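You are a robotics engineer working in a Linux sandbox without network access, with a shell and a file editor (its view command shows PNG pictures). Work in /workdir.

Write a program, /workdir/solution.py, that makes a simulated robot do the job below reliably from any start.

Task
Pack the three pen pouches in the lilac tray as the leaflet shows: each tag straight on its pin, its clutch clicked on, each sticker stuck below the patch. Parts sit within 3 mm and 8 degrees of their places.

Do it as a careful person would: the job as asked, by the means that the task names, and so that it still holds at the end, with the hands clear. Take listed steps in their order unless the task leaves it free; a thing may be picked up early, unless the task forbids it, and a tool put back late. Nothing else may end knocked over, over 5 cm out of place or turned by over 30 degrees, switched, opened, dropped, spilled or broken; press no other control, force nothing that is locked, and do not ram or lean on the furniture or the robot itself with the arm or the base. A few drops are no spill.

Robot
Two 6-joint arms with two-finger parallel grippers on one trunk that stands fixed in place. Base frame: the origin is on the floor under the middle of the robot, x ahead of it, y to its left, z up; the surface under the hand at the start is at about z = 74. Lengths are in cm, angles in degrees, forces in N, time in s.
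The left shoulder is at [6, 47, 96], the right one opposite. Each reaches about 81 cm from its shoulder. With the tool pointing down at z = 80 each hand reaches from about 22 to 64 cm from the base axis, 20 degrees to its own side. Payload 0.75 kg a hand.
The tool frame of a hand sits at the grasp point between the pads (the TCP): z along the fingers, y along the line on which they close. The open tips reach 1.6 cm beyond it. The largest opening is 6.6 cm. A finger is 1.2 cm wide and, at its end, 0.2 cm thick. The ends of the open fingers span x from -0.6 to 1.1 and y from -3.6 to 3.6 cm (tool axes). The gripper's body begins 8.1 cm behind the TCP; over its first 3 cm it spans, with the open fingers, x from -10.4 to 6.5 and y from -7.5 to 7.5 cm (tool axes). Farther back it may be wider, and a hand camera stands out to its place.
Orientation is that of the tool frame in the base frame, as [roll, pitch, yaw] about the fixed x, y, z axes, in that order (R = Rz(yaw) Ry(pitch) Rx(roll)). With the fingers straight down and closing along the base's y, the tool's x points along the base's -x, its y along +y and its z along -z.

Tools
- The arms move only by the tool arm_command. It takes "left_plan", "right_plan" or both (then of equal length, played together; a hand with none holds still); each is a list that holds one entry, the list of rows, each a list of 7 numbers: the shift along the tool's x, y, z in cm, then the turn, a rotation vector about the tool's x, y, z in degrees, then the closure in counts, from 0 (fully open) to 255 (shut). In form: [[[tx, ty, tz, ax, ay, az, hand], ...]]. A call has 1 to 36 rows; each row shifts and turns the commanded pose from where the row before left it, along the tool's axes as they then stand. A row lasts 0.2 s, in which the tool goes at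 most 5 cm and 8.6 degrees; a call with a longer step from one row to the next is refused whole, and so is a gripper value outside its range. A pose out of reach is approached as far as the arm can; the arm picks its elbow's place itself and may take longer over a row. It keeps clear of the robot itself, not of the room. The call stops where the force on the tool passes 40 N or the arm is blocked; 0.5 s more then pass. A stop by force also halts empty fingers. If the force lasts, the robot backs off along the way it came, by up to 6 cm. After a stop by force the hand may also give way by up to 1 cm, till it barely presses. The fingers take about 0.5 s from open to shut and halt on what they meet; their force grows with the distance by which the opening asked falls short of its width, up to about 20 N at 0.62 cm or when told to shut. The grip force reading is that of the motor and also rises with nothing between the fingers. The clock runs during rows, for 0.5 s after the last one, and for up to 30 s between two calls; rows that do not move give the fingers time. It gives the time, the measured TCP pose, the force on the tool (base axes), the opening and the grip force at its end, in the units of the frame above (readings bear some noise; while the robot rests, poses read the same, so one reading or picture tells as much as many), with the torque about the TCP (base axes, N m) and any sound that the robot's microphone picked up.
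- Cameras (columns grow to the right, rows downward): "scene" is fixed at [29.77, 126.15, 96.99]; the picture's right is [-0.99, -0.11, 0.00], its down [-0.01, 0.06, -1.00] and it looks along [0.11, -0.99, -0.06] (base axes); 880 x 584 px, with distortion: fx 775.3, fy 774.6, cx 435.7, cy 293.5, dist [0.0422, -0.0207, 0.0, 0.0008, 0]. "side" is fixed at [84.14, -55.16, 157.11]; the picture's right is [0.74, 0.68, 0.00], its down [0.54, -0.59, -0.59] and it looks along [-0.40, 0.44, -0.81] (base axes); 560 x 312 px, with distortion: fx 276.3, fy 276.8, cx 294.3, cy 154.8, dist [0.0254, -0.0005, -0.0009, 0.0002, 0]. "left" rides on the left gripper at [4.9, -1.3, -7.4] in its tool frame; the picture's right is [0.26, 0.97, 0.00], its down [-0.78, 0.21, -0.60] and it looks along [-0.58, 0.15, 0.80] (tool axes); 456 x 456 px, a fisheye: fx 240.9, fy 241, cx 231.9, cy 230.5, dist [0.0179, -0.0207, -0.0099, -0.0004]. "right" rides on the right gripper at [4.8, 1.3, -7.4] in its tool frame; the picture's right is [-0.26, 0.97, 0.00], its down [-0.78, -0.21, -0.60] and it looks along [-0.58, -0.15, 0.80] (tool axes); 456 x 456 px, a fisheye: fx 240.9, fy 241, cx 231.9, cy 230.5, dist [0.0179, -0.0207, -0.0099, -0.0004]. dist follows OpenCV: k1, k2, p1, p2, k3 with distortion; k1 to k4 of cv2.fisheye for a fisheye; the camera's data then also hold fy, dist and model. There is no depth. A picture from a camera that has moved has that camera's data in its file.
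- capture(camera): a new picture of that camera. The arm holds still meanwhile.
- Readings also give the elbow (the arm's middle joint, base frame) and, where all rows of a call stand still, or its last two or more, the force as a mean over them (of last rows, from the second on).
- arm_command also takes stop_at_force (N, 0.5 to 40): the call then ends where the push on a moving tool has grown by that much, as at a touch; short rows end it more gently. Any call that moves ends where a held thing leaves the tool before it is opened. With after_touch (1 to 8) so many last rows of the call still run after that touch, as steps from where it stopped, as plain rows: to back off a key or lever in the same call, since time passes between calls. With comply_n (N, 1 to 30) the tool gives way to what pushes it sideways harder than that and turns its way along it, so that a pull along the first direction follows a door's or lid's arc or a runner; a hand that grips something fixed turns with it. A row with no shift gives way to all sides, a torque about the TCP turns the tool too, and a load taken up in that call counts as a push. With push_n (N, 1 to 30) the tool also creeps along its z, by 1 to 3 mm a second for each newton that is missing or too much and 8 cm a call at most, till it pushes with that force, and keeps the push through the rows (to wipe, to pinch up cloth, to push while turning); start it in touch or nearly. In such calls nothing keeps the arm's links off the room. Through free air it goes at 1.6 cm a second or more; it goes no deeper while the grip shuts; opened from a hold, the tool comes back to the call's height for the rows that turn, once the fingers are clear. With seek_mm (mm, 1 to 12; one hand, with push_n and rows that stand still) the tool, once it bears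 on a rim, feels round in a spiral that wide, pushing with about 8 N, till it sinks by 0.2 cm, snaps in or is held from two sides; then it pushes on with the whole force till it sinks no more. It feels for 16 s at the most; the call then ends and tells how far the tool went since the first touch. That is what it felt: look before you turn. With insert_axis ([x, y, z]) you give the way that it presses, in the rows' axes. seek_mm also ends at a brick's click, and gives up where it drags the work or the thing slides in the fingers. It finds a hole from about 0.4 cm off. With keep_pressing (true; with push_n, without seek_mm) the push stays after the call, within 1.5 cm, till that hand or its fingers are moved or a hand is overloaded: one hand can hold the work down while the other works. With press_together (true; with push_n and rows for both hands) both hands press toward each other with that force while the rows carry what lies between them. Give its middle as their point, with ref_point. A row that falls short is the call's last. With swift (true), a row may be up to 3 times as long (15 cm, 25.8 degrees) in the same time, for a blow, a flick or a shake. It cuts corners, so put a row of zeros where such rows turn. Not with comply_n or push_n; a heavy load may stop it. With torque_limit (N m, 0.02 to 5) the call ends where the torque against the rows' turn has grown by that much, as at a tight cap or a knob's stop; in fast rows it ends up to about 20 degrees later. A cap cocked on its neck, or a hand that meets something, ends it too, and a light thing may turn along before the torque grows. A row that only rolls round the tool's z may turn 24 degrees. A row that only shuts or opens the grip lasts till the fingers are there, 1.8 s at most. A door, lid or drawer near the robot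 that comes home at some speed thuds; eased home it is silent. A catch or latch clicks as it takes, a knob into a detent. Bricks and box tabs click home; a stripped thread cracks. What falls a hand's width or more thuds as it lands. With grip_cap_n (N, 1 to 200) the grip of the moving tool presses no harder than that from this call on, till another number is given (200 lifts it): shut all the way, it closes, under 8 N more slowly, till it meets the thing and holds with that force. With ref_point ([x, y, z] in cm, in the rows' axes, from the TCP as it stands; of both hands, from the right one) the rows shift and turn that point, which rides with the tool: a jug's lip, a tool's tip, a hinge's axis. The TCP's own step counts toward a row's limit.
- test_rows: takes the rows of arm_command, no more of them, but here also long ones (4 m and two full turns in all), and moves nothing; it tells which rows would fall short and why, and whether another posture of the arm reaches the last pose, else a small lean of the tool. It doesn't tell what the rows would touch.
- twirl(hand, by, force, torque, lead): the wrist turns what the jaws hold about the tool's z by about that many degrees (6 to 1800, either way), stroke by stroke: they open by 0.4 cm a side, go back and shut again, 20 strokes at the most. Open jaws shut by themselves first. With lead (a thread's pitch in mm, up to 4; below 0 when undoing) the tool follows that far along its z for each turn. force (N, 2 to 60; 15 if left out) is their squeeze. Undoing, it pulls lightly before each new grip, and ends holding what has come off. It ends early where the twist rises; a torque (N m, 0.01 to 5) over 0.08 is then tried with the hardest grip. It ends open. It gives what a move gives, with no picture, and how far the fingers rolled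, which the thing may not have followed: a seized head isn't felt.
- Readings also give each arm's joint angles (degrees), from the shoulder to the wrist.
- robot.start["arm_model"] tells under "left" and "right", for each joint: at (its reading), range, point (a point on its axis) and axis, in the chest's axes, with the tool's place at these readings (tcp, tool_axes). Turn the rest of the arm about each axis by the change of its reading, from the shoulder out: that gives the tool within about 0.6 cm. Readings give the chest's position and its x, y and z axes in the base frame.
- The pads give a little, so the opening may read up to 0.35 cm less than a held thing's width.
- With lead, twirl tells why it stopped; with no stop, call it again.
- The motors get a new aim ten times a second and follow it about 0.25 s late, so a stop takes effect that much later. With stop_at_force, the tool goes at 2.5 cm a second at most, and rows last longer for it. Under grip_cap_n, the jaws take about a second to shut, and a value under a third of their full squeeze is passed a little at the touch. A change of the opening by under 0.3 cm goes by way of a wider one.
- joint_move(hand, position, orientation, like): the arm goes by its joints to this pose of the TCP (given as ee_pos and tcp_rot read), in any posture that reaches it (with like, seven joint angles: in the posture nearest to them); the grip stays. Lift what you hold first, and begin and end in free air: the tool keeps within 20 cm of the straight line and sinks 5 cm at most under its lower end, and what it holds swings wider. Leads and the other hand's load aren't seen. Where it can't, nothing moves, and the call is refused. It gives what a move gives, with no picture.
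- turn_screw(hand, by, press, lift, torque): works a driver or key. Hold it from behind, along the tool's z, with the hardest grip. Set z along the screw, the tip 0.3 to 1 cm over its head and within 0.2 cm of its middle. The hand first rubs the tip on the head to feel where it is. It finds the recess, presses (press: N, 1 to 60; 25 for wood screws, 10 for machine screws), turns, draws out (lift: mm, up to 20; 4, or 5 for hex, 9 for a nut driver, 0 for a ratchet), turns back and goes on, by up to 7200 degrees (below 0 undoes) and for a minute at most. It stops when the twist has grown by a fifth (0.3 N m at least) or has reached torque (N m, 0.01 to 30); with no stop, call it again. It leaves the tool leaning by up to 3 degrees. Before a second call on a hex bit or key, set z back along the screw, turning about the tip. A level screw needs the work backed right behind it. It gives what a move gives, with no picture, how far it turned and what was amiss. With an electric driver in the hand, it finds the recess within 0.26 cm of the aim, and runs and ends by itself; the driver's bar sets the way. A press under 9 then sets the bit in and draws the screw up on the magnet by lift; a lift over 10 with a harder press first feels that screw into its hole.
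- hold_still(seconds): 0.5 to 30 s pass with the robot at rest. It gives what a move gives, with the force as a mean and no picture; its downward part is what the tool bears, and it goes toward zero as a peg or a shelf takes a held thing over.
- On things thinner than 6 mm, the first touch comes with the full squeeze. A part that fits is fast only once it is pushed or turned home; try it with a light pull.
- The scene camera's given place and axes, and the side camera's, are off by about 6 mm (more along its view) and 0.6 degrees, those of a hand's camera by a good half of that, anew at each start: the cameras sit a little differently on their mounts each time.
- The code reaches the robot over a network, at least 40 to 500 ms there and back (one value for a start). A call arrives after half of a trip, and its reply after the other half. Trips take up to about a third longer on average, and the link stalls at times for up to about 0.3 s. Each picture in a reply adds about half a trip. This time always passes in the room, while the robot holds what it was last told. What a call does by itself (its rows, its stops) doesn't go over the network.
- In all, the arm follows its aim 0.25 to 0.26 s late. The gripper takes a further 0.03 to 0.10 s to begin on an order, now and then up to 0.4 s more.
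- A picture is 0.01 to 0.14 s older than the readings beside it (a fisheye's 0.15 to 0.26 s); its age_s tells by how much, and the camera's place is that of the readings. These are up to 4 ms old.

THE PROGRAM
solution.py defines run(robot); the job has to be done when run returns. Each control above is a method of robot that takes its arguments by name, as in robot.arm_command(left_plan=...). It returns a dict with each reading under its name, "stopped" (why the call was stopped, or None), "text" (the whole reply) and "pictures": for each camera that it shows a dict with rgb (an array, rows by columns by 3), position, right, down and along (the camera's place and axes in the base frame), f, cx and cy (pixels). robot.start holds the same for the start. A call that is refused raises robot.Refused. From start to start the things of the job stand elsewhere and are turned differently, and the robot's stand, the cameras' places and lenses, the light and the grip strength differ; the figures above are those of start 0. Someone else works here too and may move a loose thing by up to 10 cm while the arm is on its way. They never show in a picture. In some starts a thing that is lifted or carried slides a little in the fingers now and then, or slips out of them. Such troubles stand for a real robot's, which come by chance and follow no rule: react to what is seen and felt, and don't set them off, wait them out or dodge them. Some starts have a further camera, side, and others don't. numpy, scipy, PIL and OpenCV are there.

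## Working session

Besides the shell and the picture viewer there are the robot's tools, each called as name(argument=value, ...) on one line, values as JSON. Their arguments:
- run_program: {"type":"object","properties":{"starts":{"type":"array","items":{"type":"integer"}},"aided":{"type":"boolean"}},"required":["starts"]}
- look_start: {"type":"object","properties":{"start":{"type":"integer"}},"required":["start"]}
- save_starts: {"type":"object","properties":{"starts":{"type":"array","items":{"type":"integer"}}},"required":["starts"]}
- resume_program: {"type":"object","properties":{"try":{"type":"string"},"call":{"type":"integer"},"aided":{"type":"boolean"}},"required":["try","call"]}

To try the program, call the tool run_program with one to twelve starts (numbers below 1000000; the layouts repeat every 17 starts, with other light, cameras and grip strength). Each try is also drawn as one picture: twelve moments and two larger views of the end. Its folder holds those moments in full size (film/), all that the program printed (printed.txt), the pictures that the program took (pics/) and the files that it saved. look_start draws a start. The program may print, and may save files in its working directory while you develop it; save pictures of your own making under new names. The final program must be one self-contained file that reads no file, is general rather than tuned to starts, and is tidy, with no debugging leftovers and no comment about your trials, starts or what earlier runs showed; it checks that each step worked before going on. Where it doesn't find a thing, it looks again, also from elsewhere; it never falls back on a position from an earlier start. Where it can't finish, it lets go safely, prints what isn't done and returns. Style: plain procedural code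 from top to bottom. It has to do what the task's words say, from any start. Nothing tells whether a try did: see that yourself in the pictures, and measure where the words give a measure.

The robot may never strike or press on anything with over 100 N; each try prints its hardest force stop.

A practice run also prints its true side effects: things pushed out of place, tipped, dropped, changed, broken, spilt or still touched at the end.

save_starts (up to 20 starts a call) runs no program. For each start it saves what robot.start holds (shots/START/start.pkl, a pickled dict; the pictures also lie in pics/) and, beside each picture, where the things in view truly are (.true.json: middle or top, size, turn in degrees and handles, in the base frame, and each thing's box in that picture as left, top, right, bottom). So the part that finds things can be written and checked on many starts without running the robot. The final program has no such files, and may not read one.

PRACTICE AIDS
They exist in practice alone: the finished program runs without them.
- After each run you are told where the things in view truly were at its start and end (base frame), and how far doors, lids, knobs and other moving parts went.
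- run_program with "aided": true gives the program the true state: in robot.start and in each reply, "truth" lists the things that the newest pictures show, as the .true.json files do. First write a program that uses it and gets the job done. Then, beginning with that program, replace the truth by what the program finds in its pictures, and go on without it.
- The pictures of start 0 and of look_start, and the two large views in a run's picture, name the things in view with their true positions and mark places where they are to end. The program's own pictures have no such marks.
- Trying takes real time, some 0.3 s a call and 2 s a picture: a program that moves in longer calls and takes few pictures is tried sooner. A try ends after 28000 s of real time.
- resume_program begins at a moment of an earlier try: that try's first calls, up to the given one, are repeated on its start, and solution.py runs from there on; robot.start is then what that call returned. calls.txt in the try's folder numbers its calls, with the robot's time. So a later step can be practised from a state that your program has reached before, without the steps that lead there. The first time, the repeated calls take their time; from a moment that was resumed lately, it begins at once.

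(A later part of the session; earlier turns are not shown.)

```bash
cd /workdir; cat src/40_camera.py src/45_edges.py src/48_fingers.py src/49_room.py src/50_tray.py
```

```text
# ---------------------------------------------------------------- cameras

def stated_camera(picture):
    u, _, vt = np.linalg.svd(np.array([picture["right"], picture["down"], picture["along"]], float).T)
    return frame(picture["position"], u @ vt)


def view_of(arm, picture):
    arm.q = sharpened(arm, arm.q, stated_camera(picture) @ inverse(arm.mount), 0.0002)
    rgb = picture["rgb"].astype(np.float32)
    red, green, blue = np.moveaxis(255 * (rgb / 255) ** 1.9, 2, 0).copy()
    view = SimpleNamespace(arm=arm, q=arm.q.copy(), pose=camera_pose(arm), tips=arm.tips, opening=arm.opening,
                           rgb=rgb, grey=(red + green + blue) / 3, green=green, yellow=(red + green) / 2 - 3 * blue,
                           focal=np.array([picture["f"], picture["fy"]]),
                           centre=np.array([picture["cx"], picture["cy"]]), dist=picture["dist"])
    rows, columns = np.indices(rgb.shape[:2])
    view.clear = np.float32(np.hypot(columns - view.centre[0], rows - view.centre[1]) < 1.02 * view.focal[0])
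    view.clear[:3] = view.clear[-3:] = view.clear[:, :3] = view.clear[:, -3:] = 0
    view.lens = view.clear.copy()
    mask_fingers(view)
    return view


def look(arm):
    return view_of(arm, arm.robot.capture(camera=arm.hand)["pictures"][arm.hand])


def altered(view, **changes):
    return SimpleNamespace(**{**vars(view), **changes})


def stretch(view, angle):
    k, square = view.dist, angle * angle
    return 1 + square * (k[0] + square * (k[1] + square * (k[2] + square * k[3])))


def project(view, points):
    """The pixels of world points; those beyond the lens's rim land far outside the picture."""
    local = (np.asarray(points, float) - view.pose[:3, 3]) @ view.pose[:3, :3]
    radius = np.hypot(local[..., :1], local[..., 1:2]) + 1e-9
    angle = np.arctan2(radius, local[..., 2:])
    return view.centre + view.focal * local[..., :2] / radius * np.where(angle < 1.2, angle * stretch(view, angle), 9)


def rays(view, pixels):
    flat = (np.asarray(pixels, float) - view.centre) / view.focal
    radius = angle = np.linalg.norm(flat, axis=-1, keepdims=True) + 1e-9
    for _ in range(8):
        angle = radius / stretch(view, angle)
    return np.concatenate([flat / radius * np.sin(angle), np.cos(angle)], axis=-1) @ view.pose[:3, :3].T


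def on_level(view, pixels, height):
    """Where the rays of these pixels meet a level plane."""
    along = rays(view, pixels)
    return view.pose[:3, 3] + along * (height - view.pose[2, 3]) / np.minimum(along[..., 2:], -0.02)


def sample(image, pixels):
    pixels = np.asarray(pixels, np.float32)
    grid = pixels if pixels.ndim == 3 else pixels.reshape(-1, 1, 2)
    return cv2.remap(image, grid, None, cv2.INTER_LINEAR).reshape(pixels.shape[:-1] + image.shape[2:])


def lattice(half_x, half_y, cell):
    x, y = np.meshgrid(*(np.arange(-round(half / cell), round(half / cell) + 1) * cell for half in (half_x, half_y)),
                       indexing="ij")
    return np.stack([x, y, 0 * x], axis=-1)


def plan_view(view, pose, half_x, half_y, cell):
    """The picture laid flat on the x-y plane of a pose: its colours, where they count, and the places."""
    places = apply(pose, lattice(half_x, half_y, cell))
    pixels = project(view, places)
    return sample(view.rgb, pixels), sample(view.clear, pixels) > 0.9, places


def blurred(image, width):
    return cv2.GaussianBlur(image.astype(np.float32), (0, 0), width)


# ---------------------------------------------------------------- fitting outlines

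def outline(corners, spacing, sign=1):
    """Rows of point and direction along a closed line; the side to the left is the brighter for sign 1."""
    corners = np.asarray(corners, float)
    loop = np.vstack([corners, corners[:1]])
    length = np.r_[0, np.cumsum(np.linalg.norm(np.diff(loop, axis=0), axis=1))]
    count = max(8, round(length[-1] / spacing))
    marks = (np.arange(count) + 0.5) * length[-1] / count
    behind, points, ahead = (np.stack([np.interp(marks + lead, length, column) for column in loop.T], axis=1)
                             for lead in (-0.02, 0, 0.02))
    return np.hstack([points, sign * (ahead - behind) / np.linalg.norm(ahead - behind, axis=1, keepdims=True)])


def circle(x, y, z, radius):
    angles = np.linspace(0, 2 * np.pi, 72, endpoint=False)
    return np.stack([x + radius * np.cos(angles), y + radius * np.sin(angles), z + 0 * angles], axis=1)


def oblong(x, y, z, half_x, half_y, radius):
    """A rectangle with round corners, counter-clockwise."""
    points = circle(0, 0, 0, radius)
    signs = np.repeat([(1, 1, 0), (-1, 1, 0), (-1, -1, 0), (1, -1, 0)], 18, axis=0)
    return points + signs * (half_x - radius, half_y - radius, 0) + (x, y, z)


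def find_edges(view, image, pose, edges, reach, least):
    """For each model edge: the nearest fitting step in the image, its normal, and whether there is one."""
    points = apply(pose, edges[:, :3])
    pixels = project(view, points)
    along = project(view, points + 0.01 * edges[:, 3:] @ pose[:3, :3].T) - pixels
    normals = np.stack([along[:, 1], -along[:, 0]], axis=1) / (np.linalg.norm(along, axis=1, keepdims=True) + 1e-12)
    steps = np.arange(-reach - 1.5, reach + 1.51, 0.5)
    profile = sample(image, pixels[:, None] + steps[:, None] * normals[:, None])
    rise, steps = profile[:, 4:] - profile[:, :-4], steps[2:-2]
    peaks = (rise[:, 1:-1] >= rise[:, :-2]) & (rise[:, 1:-1] > rise[:, 2:])
    best = np.argmax(rise[:, 1:-1] * peaks * np.exp(-0.7 * (steps[1:-1] / reach) ** 2), axis=1)
    rows = np.arange(len(edges))
    before, top, after = (rise[rows, best + k] for k in range(3))
    offsets = steps[best + 1] + np.clip(0.25 * (after - before) / np.maximum(2 * top - before - after, 1e-6), -0.25, 0.25)
    targets = pixels + offsets[:, None] * normals
    visible = sample(view.clear, pixels) > 0.9
    return targets, normals, visible & peaks[rows, best] & (top > least), visible


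def fit_outline(view, image, pose, edges, spread, reaches=(6, 3, 2), least=10):
    """Lay a model's edges on those of an image.

    spread says how far the pose may be off along and about its own axes.  The answer holds the pose,
    its covariance, the share of edges in view, the share of those found in place and their mean miss.
    """
    spread, six = np.asarray(spread, float) + 1e-6, np.zeros(6)
    for reach in reaches:
        targets, normals, found, visible = find_edges(view, image, pose @ twist(six), edges, reach, least)
        for softness in (reach / 2, reach / 3, reach / 5):
            misses = [np.sum((project(view, apply(pose @ twist(six + step), edges[:, :3])) - targets) * normals, axis=1)
                      for step in np.vstack([np.zeros(6), np.eye(6) * 1e-4])]
            slope = (np.array(misses[1:]) - misses[0]).T / 1e-4
            weights = found / (1 + (misses[0] / softness) ** 2) ** 2 / 0.5 ** 2
            covariance = np.linalg.inv((slope.T * weights) @ slope + np.diag(spread ** -2))
            six -= covariance @ ((slope.T * weights) @ misses[0] + six / spread ** 2)
    good = found & (np.abs(misses[0]) < 0.9)
    return SimpleNamespace(pose=pose @ twist(six), covariance=covariance, seen=visible.mean(),
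                           share=good.sum() / max(visible.sum(), 1), good=good, visible=visible,
                           miss=np.where(found, np.minimum(np.abs(misses[0]), 2), 2)[visible].sum() / max(visible.sum(), 1))


def seek_outline(view, image, pose, edges, reach, yaws=(0,), cell=0.06, step=20):
    """Slide a flat model over the x-y plane of a pose: the best poses first, each with its share of edges."""
    rim = int(np.abs(edges[:, :2]).max() * 1.42 / cell) + 1
    half = np.round(np.broadcast_to(reach, 2) / cell).astype(int)
    pixels = project(view, apply(pose, lattice(*(half + rim) * cell, cell)))
    slopes = np.array(np.gradient(blurred(sample(image, pixels), 1.2))) * 3 * (sample(view.clear, pixels) > 0.9)
    slopes /= np.hypot(step, np.hypot(*slopes))
    scores = []
    for yaw in yaws:
        kernels = np.zeros((2, 2 * rim + 1, 2 * rim + 1), np.float32)
        i, j, _ = np.round(edges[:, :3] @ about_z(yaw).T / cell).astype(int).T + rim
        for kernel, normal in zip(kernels, (edges[:, 3:] @ about_z(yaw + np.pi / 2).T).T):
            np.add.at(kernel, (i, j), normal / len(edges))
        scores.append(sum(cv2.matchTemplate(np.float32(slope), kernel, cv2.TM_CCORR) for slope, kernel in zip(slopes, kernels)))
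    best = np.max(scores, axis=0)
    peaks = np.argwhere((best == cv2.dilate(best, np.ones((rim, rim)))) & (best > 0.1))
    found = [(best[i, j], pose @ level([*(np.array([i, j]) - half) * cell, 0], yaws[np.argmax([s[i, j] for s in scores])]))
             for i, j in peaks]
    return sorted(found, key=lambda each: -each[0])


def silhouette(view, pose, hull, spacing, sign=1):
    """The outline of a convex body as this view sees it; the body is the brighter side for sign 1."""
    local = apply(inverse(view.pose) @ pose, hull)
    order = cv2.convexHull(np.float32(local[:, :2] / np.maximum(local[:, 2:], 0.5)), clockwise=True, returnPoints=False)
    return outline(hull[order[:, 0]], spacing, sign)


# ---------------------------------------------------------------- fingers

FULL_OPENING = 6.6
# Cross-sections of a finger from its tip back: z, far and near x, inner and outer y.
FINGER_SECTIONS = np.array([(0, -0.49, 0.49, -0.02, 0.17), (-3.5, -1.75, 1.19, 0.33, 1.71),
                            (-5.2, -2.3, 2.0, 0.5, 3.6), (-6.5, -2.7, 2.7, 0.6, 4.0), (-9.7, -2.7, 2.7, 0.8, 4.0)])


def finger_corners(opening):
    """The corners of both fingers' cross-sections in the fingertips' frame: finger, section, corner."""
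    return np.array([[[(x, side * (opening / 2 + y), z) for x in (far, near) for y in (inner, outer)]
                      for z, far, near, inner, outer in FINGER_SECTIONS] for side in (1, -1)])


def finger_edges(opening):
    rows = []
    for side, (tip, middle, *_) in zip((1, -1), finger_corners(opening)):
        for a, b, first, last in ((middle[0], tip[0], 0, 0.9), (tip[0], tip[2], 0.2, 0.8), (tip[3], middle[3], 0.07, 0.7)):
            rows += [np.r_[a + part * (b - a), side * (b - a)] for part in np.linspace(first, last, 12)]
    return np.array(rows)


def mask_out(view, points, margin=2):
    """Mark what lies behind the convex hull of some world points as hidden."""
    local = (points - view.pose[:3, 3]) @ view.pose[:3, :3]
    local[:, 2] = np.maximum(local[:, 2], 0.3 * np.hypot(local[:, 0], local[:, 1]))
    hull = cv2.convexHull((local[:, :2] / local[:, 2:]).astype(np.float32))[:, 0]
    hull = np.vstack([np.linspace(a, b, 12) for a, b in zip(hull, np.roll(hull, -1, axis=0))])
    angle = np.arctan(np.linalg.norm(hull, axis=1, keepdims=True)) + 1e-9
    pixels = np.int32(np.round(view.centre + view.focal * hull / np.tan(angle) * angle * stretch(view, angle)))
    cv2.fillPoly(view.clear, [pixels], 0)
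    cv2.polylines(view.clear, [pixels], True, 0, 2 * margin + 1)


def mask_fingers(view):
    tip = view.pose @ view.tips
    for sections in finger_corners(view.opening):
        for pair in zip(sections[:-1], sections[1:]):
            mask_out(view, apply(tip, np.vstack(pair)))


def locate_fingers(arm, views):
    """Measure where the open fingertips lie before the hand's camera."""
    guess = inverse(arm.mount @ twist(arm.errors[MOUNT])) @ frame(FINGERTIP)
    shifts = []
    for view in views:
        bare = altered(view, pose=np.eye(4), clear=view.lens)
        fit = fit_outline(bare, view.grey, guess, finger_edges(FULL_OPENING), [0.5] * 3 + [0.003] * 3, (12, 8, 4, 2))
        if fit.share > 0.75:
            shifts.append(six_of(inverse(guess) @ fit.pose))
    arm.tips = guess @ twist(np.median(shifts, axis=0) if shifts else np.zeros(6))
    arm.fingers_seen = bool(shifts)


# ---------------------------------------------------------------- keeping clear

TABLE, BOARD, RAIL, POCKET_FLOOR = -2.5, -1.6, -0.4, -1.2      # heights over the tray's top
WORK_AREA = np.array([(-19, -50), (22, 50)])                   # the part of the table on which things may lie
LEAFLET_FOOT, LEAFLET_LEAN, SIDE_WALL = 17.0, 30 * DEG, -53.0
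SAFE_HEIGHT = 6.5                                              # nothing on the table reaches up to here
TRAY_HALF = (9.8, 12.3)
# The tray's pocket floors, ribs, sides and ends: middle of the top and half sizes.
TRAY_PARTS = ([((0, 0, POCKET_FLOOR), TRAY_HALF)] + [((0, y, 0), (9.8, 1.25)) for y in (4, -4)]
              + [((0, y, 0), (9.8, 0.8)) for y in (11.5, -11.5)] + [((x, 0, 0), (0.7, 12.3)) for x in (9.1, -9.1)])
# Points on the gripper's body, its motor, its camera and the wrist, in the fingertips' frame.
BODY_POINTS = np.vstack([[(x, y, z) for x in np.linspace(-10.75, 6.15, 9) for y in np.linspace(-7.5, 7.5, 8) for z in (-9.7, -12.7)],
                         [(x, y, z) for x, z in ((-12.5, -13.5), (6.2, -8.2), (3, -7.5), (5, -22), (-5, -22))
                          for y in (-3.2, -1.6, 0, 1.6, 3.2)]])


def block(pose, half):
    """An obstacle: all that lies under a rectangle in the x-y plane of a pose."""
    return SimpleNamespace(top=pose[2, 3], half=np.array([*half, 0]), into=inverse(pose))


def blocks_of(job, things):
    """The table, the board, the tray, the rails and these things as obstacles."""
    blocks = [block(level((0, 0, TABLE)), (999, 999)), block(level((-0.8, 0, BOARD)), (12, 39))] + job.rails
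    blocks += [block(job.tray @ frame(place), half) for place, half in TRAY_PARTS]
    for thing in things:
        pose = level(thing.pose[:3, 3]) if thing.kind is CLUTCH else thing.pose
        blocks += [block(pose @ frame(place), half) for place, half in thing.kind.parts]
    return blocks


def heights(blocks, points):
    """The height of the topmost obstacle at each point."""
    return np.max([np.where((np.abs(apply(each.into, points)) < each.half)[..., :2].all(axis=-1), each.top, TABLE)
                   for each in blocks], axis=0)


def clearance(blocks, points):
    """How far points stay from some obstacles."""
    least = 99
    for each in blocks:
        local = apply(each.into, points)
        local[:, :2] = np.abs(local[:, :2])
        least = min(least, (local - each.half).max(axis=1).min())
    return least


def finger_points(opening):
    corners = finger_corners(opening)
    return np.vstack([np.linspace(corners[:, k], corners[:, k + 1], count).reshape(-1, 3) for k, count in enumerate((9, 3, 3))])


def body_clearance(job, blocks, tip):
    """How far the gripper's body stays from obstacles, from the leaning leaflet and from the wall at the table's end."""
    points = apply(tip, BODY_POINTS)
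    x, y, z = points.T
    wall = min(SIDE_WALL, apply(job.arms["right"].base, job.arms["right"].shoulder)[1] - 15)
    return min(clearance(blocks, points), (LEAFLET_FOOT + (z - TABLE) * np.tan(LEAFLET_LEAN) - x).min() + 1, (y - wall).min())


def is_clear(job, arm, tip, margin):
    """Whether the hand, with what it carries, keeps a margin all round at this pose."""
    blocks = blocks_of(job, job.things)
    return (clearance(blocks, apply(tip, np.vstack([finger_points(arm.opening), *arm.load]))) > margin
            and body_clearance(job, blocks, tip) > margin)


def travel(job, arm, tip):
    """Go up, across and down to a pose in free air, with the other arm out of the way."""
    if job.working not in (arm, None):
        park(job, job.working)
    job.working, here = arm, frame(place_of(arm), arm.meant)
    if apart(here, tip) < 9 and np.linalg.norm(turn_between(here, tip)) < 20 * DEG:
        corners = [raised(pose, max(here[2, 3], tip[2, 3] + 0.5) - pose[2, 3]) for pose in (here, tip)]
        if all(is_clear(job, arm, frame(place, arm.meant), 0.8) for place in np.linspace(*np.array(corners)[:, :3, 3], 5)):
            return go(arm, *corners, tip, step=2)
    points = np.vstack([BODY_POINTS, finger_points(arm.opening), *arm.load])
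    lifts = [max(0, SAFE_HEIGHT + 0.5 - apply(pose, points)[:, 2].min()) for pose in (here, tip)]
    ways = []
    for more, draw in ((0, 0), (2, 0), (5, 0), (10, 0), (6, 7), (14, 14)):
        corners = [shifted(pose, about_z(heading(arm, pose[:3, 3])) @ (-draw, 0, lift + more)) for pose, lift in zip((here, tip), lifts)]
        across = [tip_pose(arm, q) for q in np.linspace(*joints_for(arm, np.array(corners)), 14)[1:-1]]
        room = min(min(apply(pose, points)[:, 2].min() - SAFE_HEIGHT, body_clearance(job, [], pose)) for pose in across)
        ways.append((room, [raised(here, lifts[0]), *corners, raised(tip, lifts[1]), tip]))
        if room > 0:
            break
    return go(arm, *max(ways, key=lambda way: way[0])[1])


def park(job, arm):
    job.working = None
    travel(job, arm, pointing(apply(arm.base, arm.shoulder + (22, 0, 2))))
    job.working = None


def look_at(job, place, distance, swing=0):
    """A picture of a place, from open fingertips that point at it from about that far away."""
    options = []
    for arm, turn, pitch, more in product(job.arms.values(), (0, -30, 30), range(0, 56, 11), (0, 4, 8, 14, 22)):
        tip = backed(pointing(place, heading(arm, place) + (turn + swing) * DEG, pitch * DEG), distance + more)
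        options.append((strain(arm, tip) + (pitch / 25) ** 2 + abs(turn) / 40 + more / 3 + (arm is not job.working), arm, tip))
    options.sort(key=lambda option: option[0])
    _, arm, tip = next((option for option in options if is_clear(job, *option[1:], 3)), options[0])
    travel(job, arm, tip)
    if arm.closure:
        set_fingers(arm, FULL_OPENING)
    return look(arm)


def viewpoint(job, arm, tip, marks, lift):
    """A pose near tip, turned like it and higher by lift or more, from which the hand's camera sees the marks."""
    view = altered(arm.view, pose=inverse(arm.tips), tips=arm.tips, opening=arm.opening, clear=arm.view.lens.copy())
    mask_fingers(view)
    for points in arm.load:
        mask_out(view, points)
    shifts = np.array(list(product((0, -2, 2, -4, -6), (0, -2, 2, -4, 4), (0, 1.5, 3, 5, 8))))
    poses = np.array([shifted(tip, shift + (0, 0, lift)) for shift in shifts])
    hidden = [np.mean(sample(view.clear, project(view, apply(inverse(pose), marks))) < 0.9) for pose in poses]
    costs = np.linalg.norm(shifts, axis=1) / 4 + 15 * np.array(hidden) + strain(arm, poses) / 2
    return next((pose for pose in poses[np.argsort(costs)] if is_clear(job, arm, pose, 1.2)), raised(tip, lift + 5))


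# ---------------------------------------------------------------- the tray and the arms' calibration

TRAY_HOLES = np.array([(1.8 * k, y, 0) for y in (4, -4) for k in range(-4, 5)])
HOLE_EDGES = np.vstack([outline(circle(*hole, 0.425), 0.33, -1) for hole in TRAY_HOLES])
TRAY_EDGES = np.vstack([HOLE_EDGES, outline(oblong(0, 0, 0, *TRAY_HALF, 1.2), 0.8)])


def search_tray(view, near, reach):
    """The pose at which the two rows of dark holes fit best within reach of a place, or None."""
    cell = 0.12
    rgb, valid, places = plan_view(view, level(near), reach + 10, reach + 10, cell)
    light = np.log(rgb.mean(axis=2) + 10)
    dark = np.clip(blurred(light, 0.6 / cell) - blurred(light, 0.25 / cell), -0.05, 0.1) * valid
    dark *= blurred(rgb[..., 2] - rgb[..., 1], 0.8 / cell) > -8
    dark = blurred(dark, 0.15 / cell)
    between = np.array([(1.8 * k + 0.9, y, 0) for y in (4, -4) for k in range(-4, 4)])
    beyond = np.array([(x, y, 0) for x in (9, -9) for y in (4, -4)])
    marks = np.vstack([TRAY_HOLES, between, beyond])
    signs = np.repeat([1, -1, -1], [len(TRAY_HOLES), len(between), len(beyond)])
    size, rim, best = len(dark), round(10 / cell), (0, None)
    for yaw in np.arange(-10, 10.1, 2) * DEG:
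        for scale in (0.9, 0.95, 1, 1.05, 1.1):
            offsets = np.round(scale * marks @ about_z(yaw).T / cell).astype(int).clip(-rim, rim) + rim
            score = sum(sign * dark[i:size - 2 * rim + i, j:size - 2 * rim + j] for sign, (i, j, _) in zip(signs, offsets))
            i, j = np.unravel_index(np.argmax(score), score.shape)
            if score[i, j] > best[0]:
                eye = view.pose[:3, 3]
                best = score[i, j], level(eye + (places[i + rim, j + rim] - eye) / scale, yaw)
    return best[1]


def fit_tray(view, guess):
    """The tray's pose near a guess, if both its holes and its rim are found there."""
    spread, fits = [1, 1, 1, 0.08, 0.08, 0.08], []
    for slip in (0, -1.8, 1.8, -3.6, 3.6):
        fit = fit_outline(view, view.grey, guess @ frame((slip, 0, 0)), HOLE_EDGES, spread, (4, 3, 2))
        fits.append(fit_outline(view, view.grey, fit.pose, TRAY_EDGES, spread, (4, 2, 2)))
    fit = max(fits, key=lambda fit: fit.good.sum())
    rim = slice(len(HOLE_EDGES), None)
    return fit if fit.seen > 0.55 and fit.share > 0.7 and fit.good[rim].sum() > 0.7 * fit.visible[rim].sum() > 20 else None


def add_sighting(view, fit):
    doubt = 4 * fit.covariance + np.diag([0.03] * 3 + [0.07 * DEG] * 3) ** 2
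    view.arm.sightings.append((view.q, inverse(view.pose) @ fit.pose, np.linalg.inv(np.linalg.cholesky(doubt))))
    refit(view.arm)
    view.pose = camera_pose(view.arm, view.q)


def refit(arm):
    """Choose the arm's errors so that its views agree on where the tray and its own fingertips are."""
    def misses(errors):
        fingers = ((arm.mount @ twist(errors[MOUNT]) @ arm.tips)[:3, 3] - FINGERTIP) / 0.04
        return np.concatenate([errors / ERROR_SPREAD, fingers * arm.fingers_seen]
                              + [weight @ six_of(camera_pose(arm, q, errors) @ seen) for q, seen, weight in arm.sightings])

    arm.errors = least_squares(misses, arm.errors, loss="soft_l1", f_scale=2, x_scale=ERROR_SPREAD, max_nfev=15).x
    if not arm.fingers_seen:
        arm.tips = inverse(arm.mount @ twist(arm.errors[MOUNT])) @ frame(FINGERTIP)


def find_tray(job):
    """Look over the table till the tray is seen, and put the world's origin on it."""
    arm = job.arms["right"]
    for place in np.array([(0, 0, 0), (-2, -16, 0), (-2, 14, 0), (6, -8, 0), (-10, 0, 0)]):
        travel(job, arm, backed(pointing(place, heading(arm, place) / 2, 25 * DEG), 18))
        view = look(arm)
        guess = search_tray(view, place, 18)
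        fit = None if guess is None else fit_tray(view, guess)
        if fit:
            for each in job.arms.values():
                each.base = shifted(each.base, -fit.pose[:3, 3] * (1, 1, 0))
            return True
    return False


def calibrate(job, arm, count=8):
    """Look at the tray from postures that differ as much as they can."""
    choices, views = [], []
    for yaw, pitch, roll in product(range(-75, 76, 25), range(0, 61, 15), (-20, 0, 20)):
        axes = pointing(ORIGIN, yaw * DEG, pitch * DEG) @ frame(rotation=about_x(roll * DEG))
        for distance in range(11, 40, 2):
            tip = backed(axes, distance)
            if tip[2, 3] > 9 and strain(arm, tip) < 2:
                choices.append((tip, distance))
                break
    nearest = min(distance for _, distance in choices)
    tips = [tip for tip, distance in choices if distance <= nearest + 7]
    joints = np.array([joints_for(arm, tip) for tip in tips]) * (2, 2, 2, 1, 1, 0.5)
    gaps = -np.linalg.norm(joints - joints.mean(axis=0), axis=1)
    for attempt in range(2 * count):
        pick = np.argmax(gaps)
        spans = np.linalg.norm(joints - joints[pick], axis=1)
        gaps = np.minimum(gaps, spans) if attempt else spans
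        travel(job, arm, tips[pick])
        view = look(arm)
        guess = search_tray(view, ORIGIN, 6) if len(arm.sightings) < 4 else np.eye(4)
        fit = None if guess is None else fit_tray(view, guess)
        if fit:
            add_sighting(view, fit)
        views.append(view)
        if len(arm.sightings) >= count:
            break
    locate_fingers(arm, views)
    refit(arm)
    return len(arm.sightings) >= 3
```

```bash
cd /workdir; cat src/60_things.py src/70_kinds.py src/75_scene.py
```

```text
# ---------------------------------------------------------------- the things' shapes

# A pouch's, tag's or sticker's frame lies in the middle of its top, with x toward the pin or the hole.
# A clutch's frame lies in its middle, with z toward its dome.
POCKETS = {"red": -8.0, "blue": 0.0, "black": 8.0}
POUCH_HALF, POUCH_HEIGHT, PIN_HEIGHT = (8.25, 2.6), 3.2, 0.92
PIN_AT, PATCH_AT, STICKER_AT = 6.2, -0.4, -5.1
HOLE_AT, TAG_THICKNESS, STICKER_THICKNESS = 1.28, 0.1, 0.3
FOOT = np.array([0, 0, -0.65])

POUCH_HULL = np.vstack([oblong(0, 0, z, POUCH_HALF[0] - inset, POUCH_HALF[1] - inset, 1.5 - inset)[1::3]
                        for inset, drop in ((0.7, 0), (0.43, 0.05), (0.2, 0.2), (0.05, 0.43), (0, 0.7))
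                        for z in (-drop, drop - POUCH_HEIGHT)])
TAG_HULL = np.vstack([oblong(0, 0, z, 2.73, 2.43, 0.9)[1::3] for z in (0, -TAG_THICKNESS)])
STICKER_HULL = np.vstack([circle(0, 0, z, 1.7)[::2] for z in (-0.03, -STICKER_THICKNESS)])
CLUTCH_HULL = np.vstack([circle(*FOOT, 0.75)] + [circle(0, 0, 0.65 - 0.2 * part ** 2, 0.75 * part) for part in (0.3, 0.6, 0.8, 1)])


def free_arcs(discs, spacing, sign, holes=()):
    """The outline of a union of discs, without what lies in the holes."""
    rows = np.vstack([outline(circle(x, y, 0, radius), spacing, sign) for x, y, radius in discs])
    for x, y, radius in (*discs, *holes):
        rows = rows[np.hypot(rows[:, 0] - x, rows[:, 1] - y) > radius - 0.01]
    return rows


def both_edges(lines, half_width):
    """The two edges of dark lines."""
    across = half_width * lines[:, 3:] @ about_z(np.pi / 2).T
    return np.vstack([np.hstack([lines[:, :3] + sign * across, sign * lines[:, 3:]]) for sign in (1, -1)])


def leaf_lines():
    """The lines round a tag's four leaves."""
    leaf = np.vstack([(1.2, 0.56, 0), circle(2.03, 1.09, 0, 0.52)[np.r_[54:72, 0:18]],
                      circle(1.53, 1.75, 0, 0.52)[np.r_[70:72, 0:35]], (0.86, 1.15, 0)])
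    lines = np.vstack([outline(leaf * (sx, sy, 1), 0.2, sx * sy) for sx in (1, -1) for sy in (1, -1)])
    return lines[np.hypot(lines[:, 0], lines[:, 1]) > 1.8]


PATCH_EDGES = outline(oblong(PATCH_AT, 0, 0, 1.75, 1.75, 0.02), 0.2)
DISC_EDGES = free_arcs([(0, 0, 1.58)], 0.14, -1)
MOON, MOON_BITE = (0.22, 0.06, 0.73), (0.42, -0.28, 0.62)
TAG_PRINT = np.vstack([free_arcs([(0, 0, 1.6)], 0.14, -1, [(HOLE_AT, 0, 0.45)]),
                       free_arcs([MOON], 0.12, 1, [(*MOON_BITE[:2], 0.72)]),
                       [row for row in free_arcs([MOON_BITE], 0.12, -1) if np.hypot(*(row[:2] - MOON[:2])) < 0.6]])
TAG_EDGES = np.vstack([both_edges(leaf_lines(), 0.05), TAG_PRINT])
STICKER_RINGS = np.vstack([free_arcs([(0, 0, 0.92)], 0.14, 1), free_arcs([(0, 0, 1.56)], 0.14, -1)])


# ---------------------------------------------------------------- seeing the things

def fit_patch(view, guess, reach=1.0, tilt=0.005):
    """A pouch's pose from its white patch alone."""
    seeds = seek_outline(view, view.green, guess, PATCH_EDGES, reach, np.arange(-8, 9, 4) * DEG)
    fits = [fit_outline(view, view.green, seed, PATCH_EDGES, [0.5, 0.5, 0.5, tilt, tilt, 0.1], (5, 3, 2, 2)) for _, seed in seeds[:2]]
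    fits = [fit for fit in fits if fit.share > 0.7 and fit.seen * fit.share > 0.5]
    return max(fits, key=lambda fit: fit.good.sum()).pose if fits else None


def top_colours(view, pose):
    """The colours that show of a pouch's top beside its patch, and those of the patch."""
    return [np.vstack([rgb[valid] for rgb, valid, _ in (plan_view(view, pose @ frame((x, 0, 0)), *half, 0.2) for x in places)])
            for places, half in (((4.5, -4.9), (2.5, 1.7)), ((PATCH_AT,), (1.5, 1.5)))]


def fit_whole_pouch(view, seed, turns):
    """A pouch's pose round a patch; the body's outline tells which way it lies."""
    spread = [0.5, 0.5, 0.8, 0.15, 0.1, 0.1]
    patch = fit_outline(view, view.green, seed, PATCH_EDGES, spread, (4, 3, 2))
    if patch.share < 0.6 or patch.seen < 0.6:
        return None
    fits = []
    for turn in turns:
        pose = patch.pose @ level((PATCH_AT, 0, 0), turn * DEG) @ frame((-PATCH_AT, 0, 0))
        for reaches in ((5, 3), (3, 2)):
            edges = np.vstack([PATCH_EDGES, silhouette(view, pose, POUCH_HULL, 0.3, -1)])
            fit = fit_outline(view, view.green, pose, edges, spread, reaches, 5)
            pose = fit.pose
        fits.append(fit)
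    fit, body = max(fits, key=lambda fit: fit.good.sum()), slice(len(PATCH_EDGES), None)
    top, white = top_colours(view, fit.pose)
    sound = (fit.good[:len(PATCH_EDGES)].mean() > 0.5 and fit.good[body].sum() > 0.5 * fit.visible[body].sum() > 25
             and len(top) > 400 and len(white) > 60 and np.median(top[:, 1]) < 0.6 * np.percentile(white[:, 1], 75))
    return fit.pose if sound and tilt_of(fit.pose) < 40 * DEG else None


def see_pouch(job, view, guess):
    seeds = seek_outline(view, view.green, guess, PATCH_EDGES, 2.5, np.arange(-20, 21, 5) * DEG, 0.08)
    return fit_whole_pouch(view, seeds[0][1], (0, 180)) if seeds else None


def colour_of(view, pose):
    """A pouch's colour, from the least glaring parts of its top held against the white of its patch."""
    top, white = top_colours(view, pose)
    red, _, blue = (np.median(top[np.argsort(top[:, 1])[:len(top) // 2]], axis=0) + 15) / np.percentile(white, 75, axis=0)
    return "red" if red > 1.35 * blue else "blue" if blue > 1.35 * red else "black"


def see_tag(job, view, guess):
    fits = []
    for _, seed in seek_outline(view, view.grey, guess, TAG_PRINT, 1.5, np.arange(-42, 43, 6) * DEG)[:1]:
        for _ in range(2):
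            rough = fit_outline(view, view.grey, seed, TAG_PRINT, [0.5, 0.5, 0.6, 0.2, 0.25, 0.15], (6, 4, 2), 5)
            seeds = seek_outline(view, view.grey, rough.pose, TAG_EDGES, 0.2, np.arange(-9, 10, 3) * DEG)
            seed = seeds[0][1] if seeds else rough.pose
            fits.append(fit_outline(view, view.grey, seed, TAG_EDGES, [0.3, 0.3, 0.3, 0.1, 0.1, 0.1], (4, 2, 2), 5))
            seed = fits[-1].pose
    fits = [fit for fit in fits if fit.share > 0.72 and fit.seen > 0.55]
    return min(fits, key=lambda fit: fit.miss).pose if fits else None


def ring_profile(view, pose, radii):
    """The brightness round a sticker, degree by degree, less its mean."""
    angles = np.arange(360) * DEG
    pixels = project(view, apply(pose, np.multiply.outer(radii, np.stack([np.cos(angles), np.sin(angles), 0 * angles], axis=1))))
    light, valid = np.log(sample(view.grey, pixels) + 5).mean(axis=0), sample(view.clear, pixels).min(axis=0) > 0.9
    return (light - light[valid].sum() / max(valid.sum(), 1)) * valid


def see_sticker(job, view, guess):
    """A sticker's pose; its eight spokes give the turn nearest to the guess.  Under glare only its rim shows."""
    for _, seed in seek_outline(view, view.grey, guess, STICKER_RINGS, 1.5)[:2]:
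        fit = fit_outline(view, view.grey, seed, STICKER_RINGS, [0.5, 0.5, 0.5, 0.1, 0.1, 0], (4, 3, 2, 2), 5)
        if fit.share > 0.75 and fit.seen > 0.6:
            spokes = -ring_profile(view, fit.pose, np.linspace(0.35, 0.62, 5)) @ np.exp(8j * np.arange(360) * DEG)
            return fit.pose @ level(ORIGIN, np.angle(spokes) / 8)
    rim = silhouette(view, guess, STICKER_HULL, 0.14)
    for _, seed in seek_outline(view, view.grey, guess, rim, 1.0)[:1]:
        fit = fit_outline(view, view.grey, seed, rim, [0.5, 0.5, 0.2, 0.02, 0.02, 0], (4, 3, 2))
        glare = plan_view(view, fit.pose, 1, 1, 0.1)[0].mean(axis=2)
        if fit.share > 0.55 and fit.seen > 0.6 and np.median(glare) > 215:
            return fit.pose
    return None


def fit_clutch(view, pose, spread, rounds=((8, 4), (3, 2))):
    bare = altered(view, clear=view.lens)
    for reaches in rounds:
        fit = fit_outline(bare, view.yellow, pose, silhouette(view, pose, CLUTCH_HULL, 0.08), spread, reaches, 1.5)
        pose = fit.pose
    return fit


def clutch_pose(place, tilt, yaw=0.0):
    """A clutch whose dome is tipped from upright by tilt toward the heading yaw."""
    return frame(place, about_z(yaw) @ about_y(tilt))


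def yellow_blobs(job, view):
    """The middles of the yellow things of a clutch's size."""
    red, green, blue = np.moveaxis(blurred(view.rgb, 0.8) + 1, 2, 0)
    mask = np.uint8((blue < 0.56 * green) & (green > 0.68 * red) & (green < 0.98 * red) & (green > 35) & (view.lens > 0))
    places, ground = [], blocks_of(job, things_of(job, POUCH))
    for contour in cv2.findContours(cv2.morphologyEx(mask, cv2.MORPH_CLOSE, np.ones((3, 3))), cv2.RETR_EXTERNAL, cv2.CHAIN_APPROX_NONE)[0]:
        if len(contour) < 12:
            continue
        moments = cv2.moments(cv2.convexHull(contour))
        if not moments["m00"]:
            continue
        middle = np.array([moments["m10"], moments["m01"]]) / moments["m00"]
        floors = sorted({each.top for each in ground}, reverse=True)
        options = np.array([on_level(view, middle, floor + 0.7) for floor in floors])
        place = options[np.argmin(np.abs(heights(ground, options) - floors) > 0.05)]
        width = view.focal[0] * 1.65 / np.linalg.norm(place - view.pose[:3, 3])
        sides = np.array(cv2.minAreaRect(contour)[1]) + 1
        if 0.6 * width < sides.min() and sides.max() < 1.6 * width and sample(view.clear, middle) > 0.9:
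            places.append(place)
    return places


def hole_contrast(view, pose):
    """How much darker the middle of a clutch's foot looks than the ring round it."""
    middle, ring = (sample(view.grey, project(view, apply(pose, circle(*FOOT, radius)))) for radius in (0.08, 0.47))
    return 1 - middle.mean() / (np.percentile(ring, 25) + 1)


def see_clutch(job, view, guess):
    """A clutch's pose near a guess: upright, upside down or on its side."""
    places = [place for place in yellow_blobs(job, view) if np.linalg.norm(place - guess[:3, 3]) < 3]
    if not places:
        return None
    place, options = min(places, key=lambda place: np.linalg.norm(place - guess[:3, 3])), []
    for tilt, yaw in [(0, 0), (180, 0)] + [(90, yaw) for yaw in range(0, 360, 30)]:
        middle = on_level(view, project(view, place), place[2] + (0.05 if tilt == 90 else -0.05))
        spread = [0.01, 0.3, 0.3, 0.25, 0.01, 0] if tilt == 90 else [0.3, 0.3, 0.01, 0.01, 0.01, 0]
        fit = fit_clutch(view, clutch_pose(middle, tilt * DEG, yaw * DEG), spread)
        sight = view.pose[:3, 3] - middle
        facing, hole = -fit.pose[:3, 2] @ sight / np.linalg.norm(sight), hole_contrast(view, fit.pose)
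        evidence = 0 if facing < 0.3 else 0.5 if hole < 0.25 else -0.5
        options.append((fit.miss + evidence - 0.1 * (fit.pose[:3, 2] @ guess[:3, 2] > 0.8), fit))
    fit = min(options, key=lambda option: option[0])[1]
    return fit.pose if fit.share > 0.45 else None


def spot_things(job, view):
    """The kind and pose of everything that a picture shows on the table."""
    eye = view.pose[:3, 3]
    reach = min(28, 1.5 * eye[2] + 3)
    found = [(CLUTCH, level(place)) for place in yellow_blobs(job, view)]
    for score, seed in seek_outline(view, view.green, level((*eye[:2], 1.4)), PATCH_EDGES, reach, np.arange(0, 90, 10) * DEG, 0.14)[:6]:
        if score > 0.4:
            found.append((POUCH, fit_whole_pouch(view, seed, (0, 90, 180, 270))))
    for score, seed in seek_outline(view, view.grey, level((*eye[:2], -0.3)), DISC_EDGES, reach, cell=0.12)[:12]:
        turned = seek_outline(view, view.grey, seed, TAG_PRINT, 0.3, np.arange(0, 360, 10) * DEG) if score > 0.4 else []
        for _, turned_seed in turned[:1]:
            tag = fit_outline(view, view.grey, turned_seed, TAG_PRINT, [0.5, 0.5, 0.8, 0.05, 0.05, 0.15], (3, 2), 5)
            sticker = fit_outline(view, view.grey, seed, STICKER_RINGS, [0.5, 0.5, 0.15, 0.05, 0.05, 0], (3, 2), 5)
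            kind, fit = (TAG, tag) if tag.share > sticker.share else (STICKER, sticker)
            if fit.share > 0.88 and fit.seen > 0.7:
                found.append((kind, fit.pose))
    return [(kind, pose) for kind, pose in found if pose is not None and TABLE - 1 < pose[2, 3] < 6
            and (WORK_AREA[0] - 3 < pose[:2, 3]).all() and (pose[:2, 3] < WORK_AREA[1] + 3).all()
            and np.hypot(*(pose[:2, 3] - eye[:2])) < 1.3 * reach]


# ---------------------------------------------------------------- how each kind of thing is handled

def edge_grip(depth, yaw, pitch):
    """Fingertips that reach depth below the middle of a thin thing and meet its edge squarely."""
    lean = abs(pitch)
    behind, ahead = np.array((11, 20) if pitch >= 0 else (20, 11)) * DEG
    first = -depth * np.tan(lean + behind)
    last = min(depth / np.tan(lean + 1e-3), 0.98 / np.cos(lean) - depth * np.tan(lean - ahead))
    along = np.sign(pitch) * (0.49 * np.cos(lean) - (first + last) / 2)
    return level(ORIGIN, yaw) @ pointing((along, 0, 0.49 * np.sin(lean) - depth), 0, pitch)


def new_kind(name, grips, **facts):
    """hull, parts: its shape; grips: cost and fingertip pose in its frame; opening, width: the fingers' gap before
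    and in the grip; lead: the point that is aimed; hover: the height for aiming; tolerance: how well it is aimed."""
    return SimpleNamespace(name=name, grip_costs=np.array([cost for cost, _ in grips]),
                           grips=np.array([grip for _, grip in grips]), **facts)


POUCH = new_kind(
    "pouch", [((x / 4) ** 2, pointing((x, 0, -1.4), yaw * DEG, pitch * DEG))
              for x, yaw, pitch in product((0, -2, 2, -4, 4), (0, 180), range(-30, 41, 10))],
    hull=POUCH_HULL, parts=[(ORIGIN, POUCH_HALF), ((PIN_AT, 0, PIN_HEIGHT), (0.2, 0.2))], see=see_pouch,
    opening=FULL_OPENING, width=(4.8, 5.5), lead=ORIGIN, hover=1.8, tolerance=0.1, turns=[0])
TAG = new_kind(
    "tag", [(0, raised(edge_grip(0.42, yaw * DEG, pitch * DEG), -0.05)) for yaw, pitch in product((0, 180), range(-30, 46, 5))]
    + [(4, pointing((0, 0, -TAG_THICKNESS), yaw * DEG)) for yaw in (0, 180)],
    hull=TAG_HULL, parts=[(ORIGIN, (2.7, 2.4))], see=see_tag,
    opening=5.4, width=(3.5, 4.4), lead=np.array([HOLE_AT, 0, 0]), hover=1.4, tolerance=0.06, turns=[0])
CLUTCH = new_kind(
    "clutch", [(0, backed(pointing(ORIGIN, 0, pitch * DEG), -0.12)) for pitch in range(-180, 180, 10)],
    hull=CLUTCH_HULL, parts=[((0, 0, 0.7), (0.8, 0.8))], see=see_clutch,
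    opening=3.2, width=(1.2, 1.65), lead=FOOT, hover=1.2, tolerance=0.04, turns=range(0, 360, 15))
STICKER = new_kind(
    "sticker", [((np.sin(yaw * DEG) / 0.6) ** 2, raised(edge_grip(0.18, yaw * DEG, pitch * DEG), -0.15))
                for yaw, pitch in product(range(-180, 180, 10), range(-20, 46, 5))],
    hull=STICKER_HULL, parts=[(ORIGIN, (1.7, 1.7))], see=see_sticker,
    opening=4.8, width=(2.95, 3.5), lead=ORIGIN, hover=0.9, tolerance=0.07, turns=[0])
KINDS = (POUCH, TAG, CLUTCH, STICKER)
MOUNTS = {"tag": level((PIN_AT - HOLE_AT, 0, TAG_THICKNESS)), "clutch": level((PIN_AT, 0, TAG_THICKNESS - FOOT[2])),
          "sticker": level((STICKER_AT, 0, STICKER_THICKNESS))}


# ---------------------------------------------------------------- what is known to lie where

def new_job(robot):
    arms = {hand: new_arm(robot, hand) for hand in HANDS}
    return SimpleNamespace(arms=arms, working=arms["left"], tray=np.eye(4), rails=[], things=[], hint=ORIGIN, searches=0)


def things_of(job, kind):
    return [thing for thing in job.things if thing.kind is kind]


def others(job, thing):
    return [each for each in job.things if each is not thing]


def placed(job, kind, colour):
    """The thing of this kind that has been seen in its place on or as the pouch of this colour, or None."""
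    return next((thing for thing in things_of(job, kind) if thing.home == colour), None)


def goal_of(job, kind, colour):
    if kind is POUCH:
        return job.tray @ frame((0, POCKETS[colour], POCKET_FLOOR + POUCH_HEIGHT))
    return placed(job, POUCH, colour).pose @ MOUNTS[kind.name]


def settled(pose):
    """A measured pose, made level where it nearly is."""
    return level(pose[:3, 3], yaw_of(pose)) if tilt_of(pose) < 5 * DEG else pose


def forget(job, thing, place):
    job.things, job.hint = others(job, thing), place


def note_things(job, view):
    """Add what a picture shows to what is known; a nearer sight replaces a farther one."""
    for kind, pose in spot_things(job, view):
        distance = np.linalg.norm(pose[:3, 3] - view.pose[:3, 3])
        thing = next((each for each in things_of(job, kind) if apart(each.pose, pose) < (2 if kind is CLUTCH else 3.3)), None)
        if thing is None:
            thing = SimpleNamespace(kind=kind, home=None, distance=np.inf, failures=0)
            job.things.append(thing)
        if distance < thing.distance:
            thing.pose, thing.distance = settled(pose), distance
            thing.colour = colour_of(view, pose) if kind is POUCH else None


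def all_known(job, kind):
    things = things_of(job, kind)
    return len({thing.colour for thing in things} if kind is POUCH else things) >= len(POCKETS)


def search(job, kinds):
    """Look over the table, starting where something was last missed, till all things of these kinds are known.

    Each search looks from other angles than the one before.
    """
    places = [np.array([x, y, BOARD]) for x in (-8, 10) for y in (-40, -22, 0, 22, 40)]
    swing, job.searches = (0, 25, -25)[job.searches % 3], job.searches + 1
    place = np.r_[np.clip(job.hint[:2], *WORK_AREA), BOARD]
    while not all(all_known(job, kind) for kind in kinds):
        note_things(job, look_at(job, place, 13, swing))
        if not places:
            break
        place = places.pop(int(np.argmin([np.linalg.norm(each - job.hint) + np.linalg.norm(each - place) for each in places])))


def note_rails(job):
    """The tags and the stickers start out on narrow rails, with their rims free on both sides."""
    job.rails = [block(level((*thing.pose[:2, 3], RAIL)), (3.5, 1.0)) for thing in job.things if thing.kind in (TAG, STICKER)]


def sight_tray(job, view):
    """Measure the tray anew, as it may have been moved; the answer is the move, or None if it isn't made out."""
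    view = altered(view, clear=view.clear.copy())
    for pouch in things_of(job, POUCH):
        mask_out(view, apply(pouch.pose, POUCH_HULL))
    fit = fit_outline(view, view.grey, job.tray, TRAY_EDGES, [0.5, 0.5, 0.1, 0.003, 0.003, 0.03], (5, 3, 2))
    if fit.share < 0.7 or fit.good.sum() < 30:
        guess = search_tray(view, job.tray[:3, 3], 12)
        fit = None if guess is None else fit_tray(view, guess)
    if fit is None:
        return None
    move = settled(fit.pose) @ inverse(job.tray)
    job.tray = move @ job.tray
    for thing in job.things:
        if thing.home:
            thing.pose = move @ thing.pose
    return move


def sight_pouch(view, pouch):
    """Measure a packed pouch anew by its patch; the answer is its move, or None if the patch isn't made out."""
    pose = fit_patch(view, pouch.pose)
    if pose is None:
        return None
    move, pouch.pose = settled(pose) @ inverse(pouch.pose), settled(pose)
    return move
```

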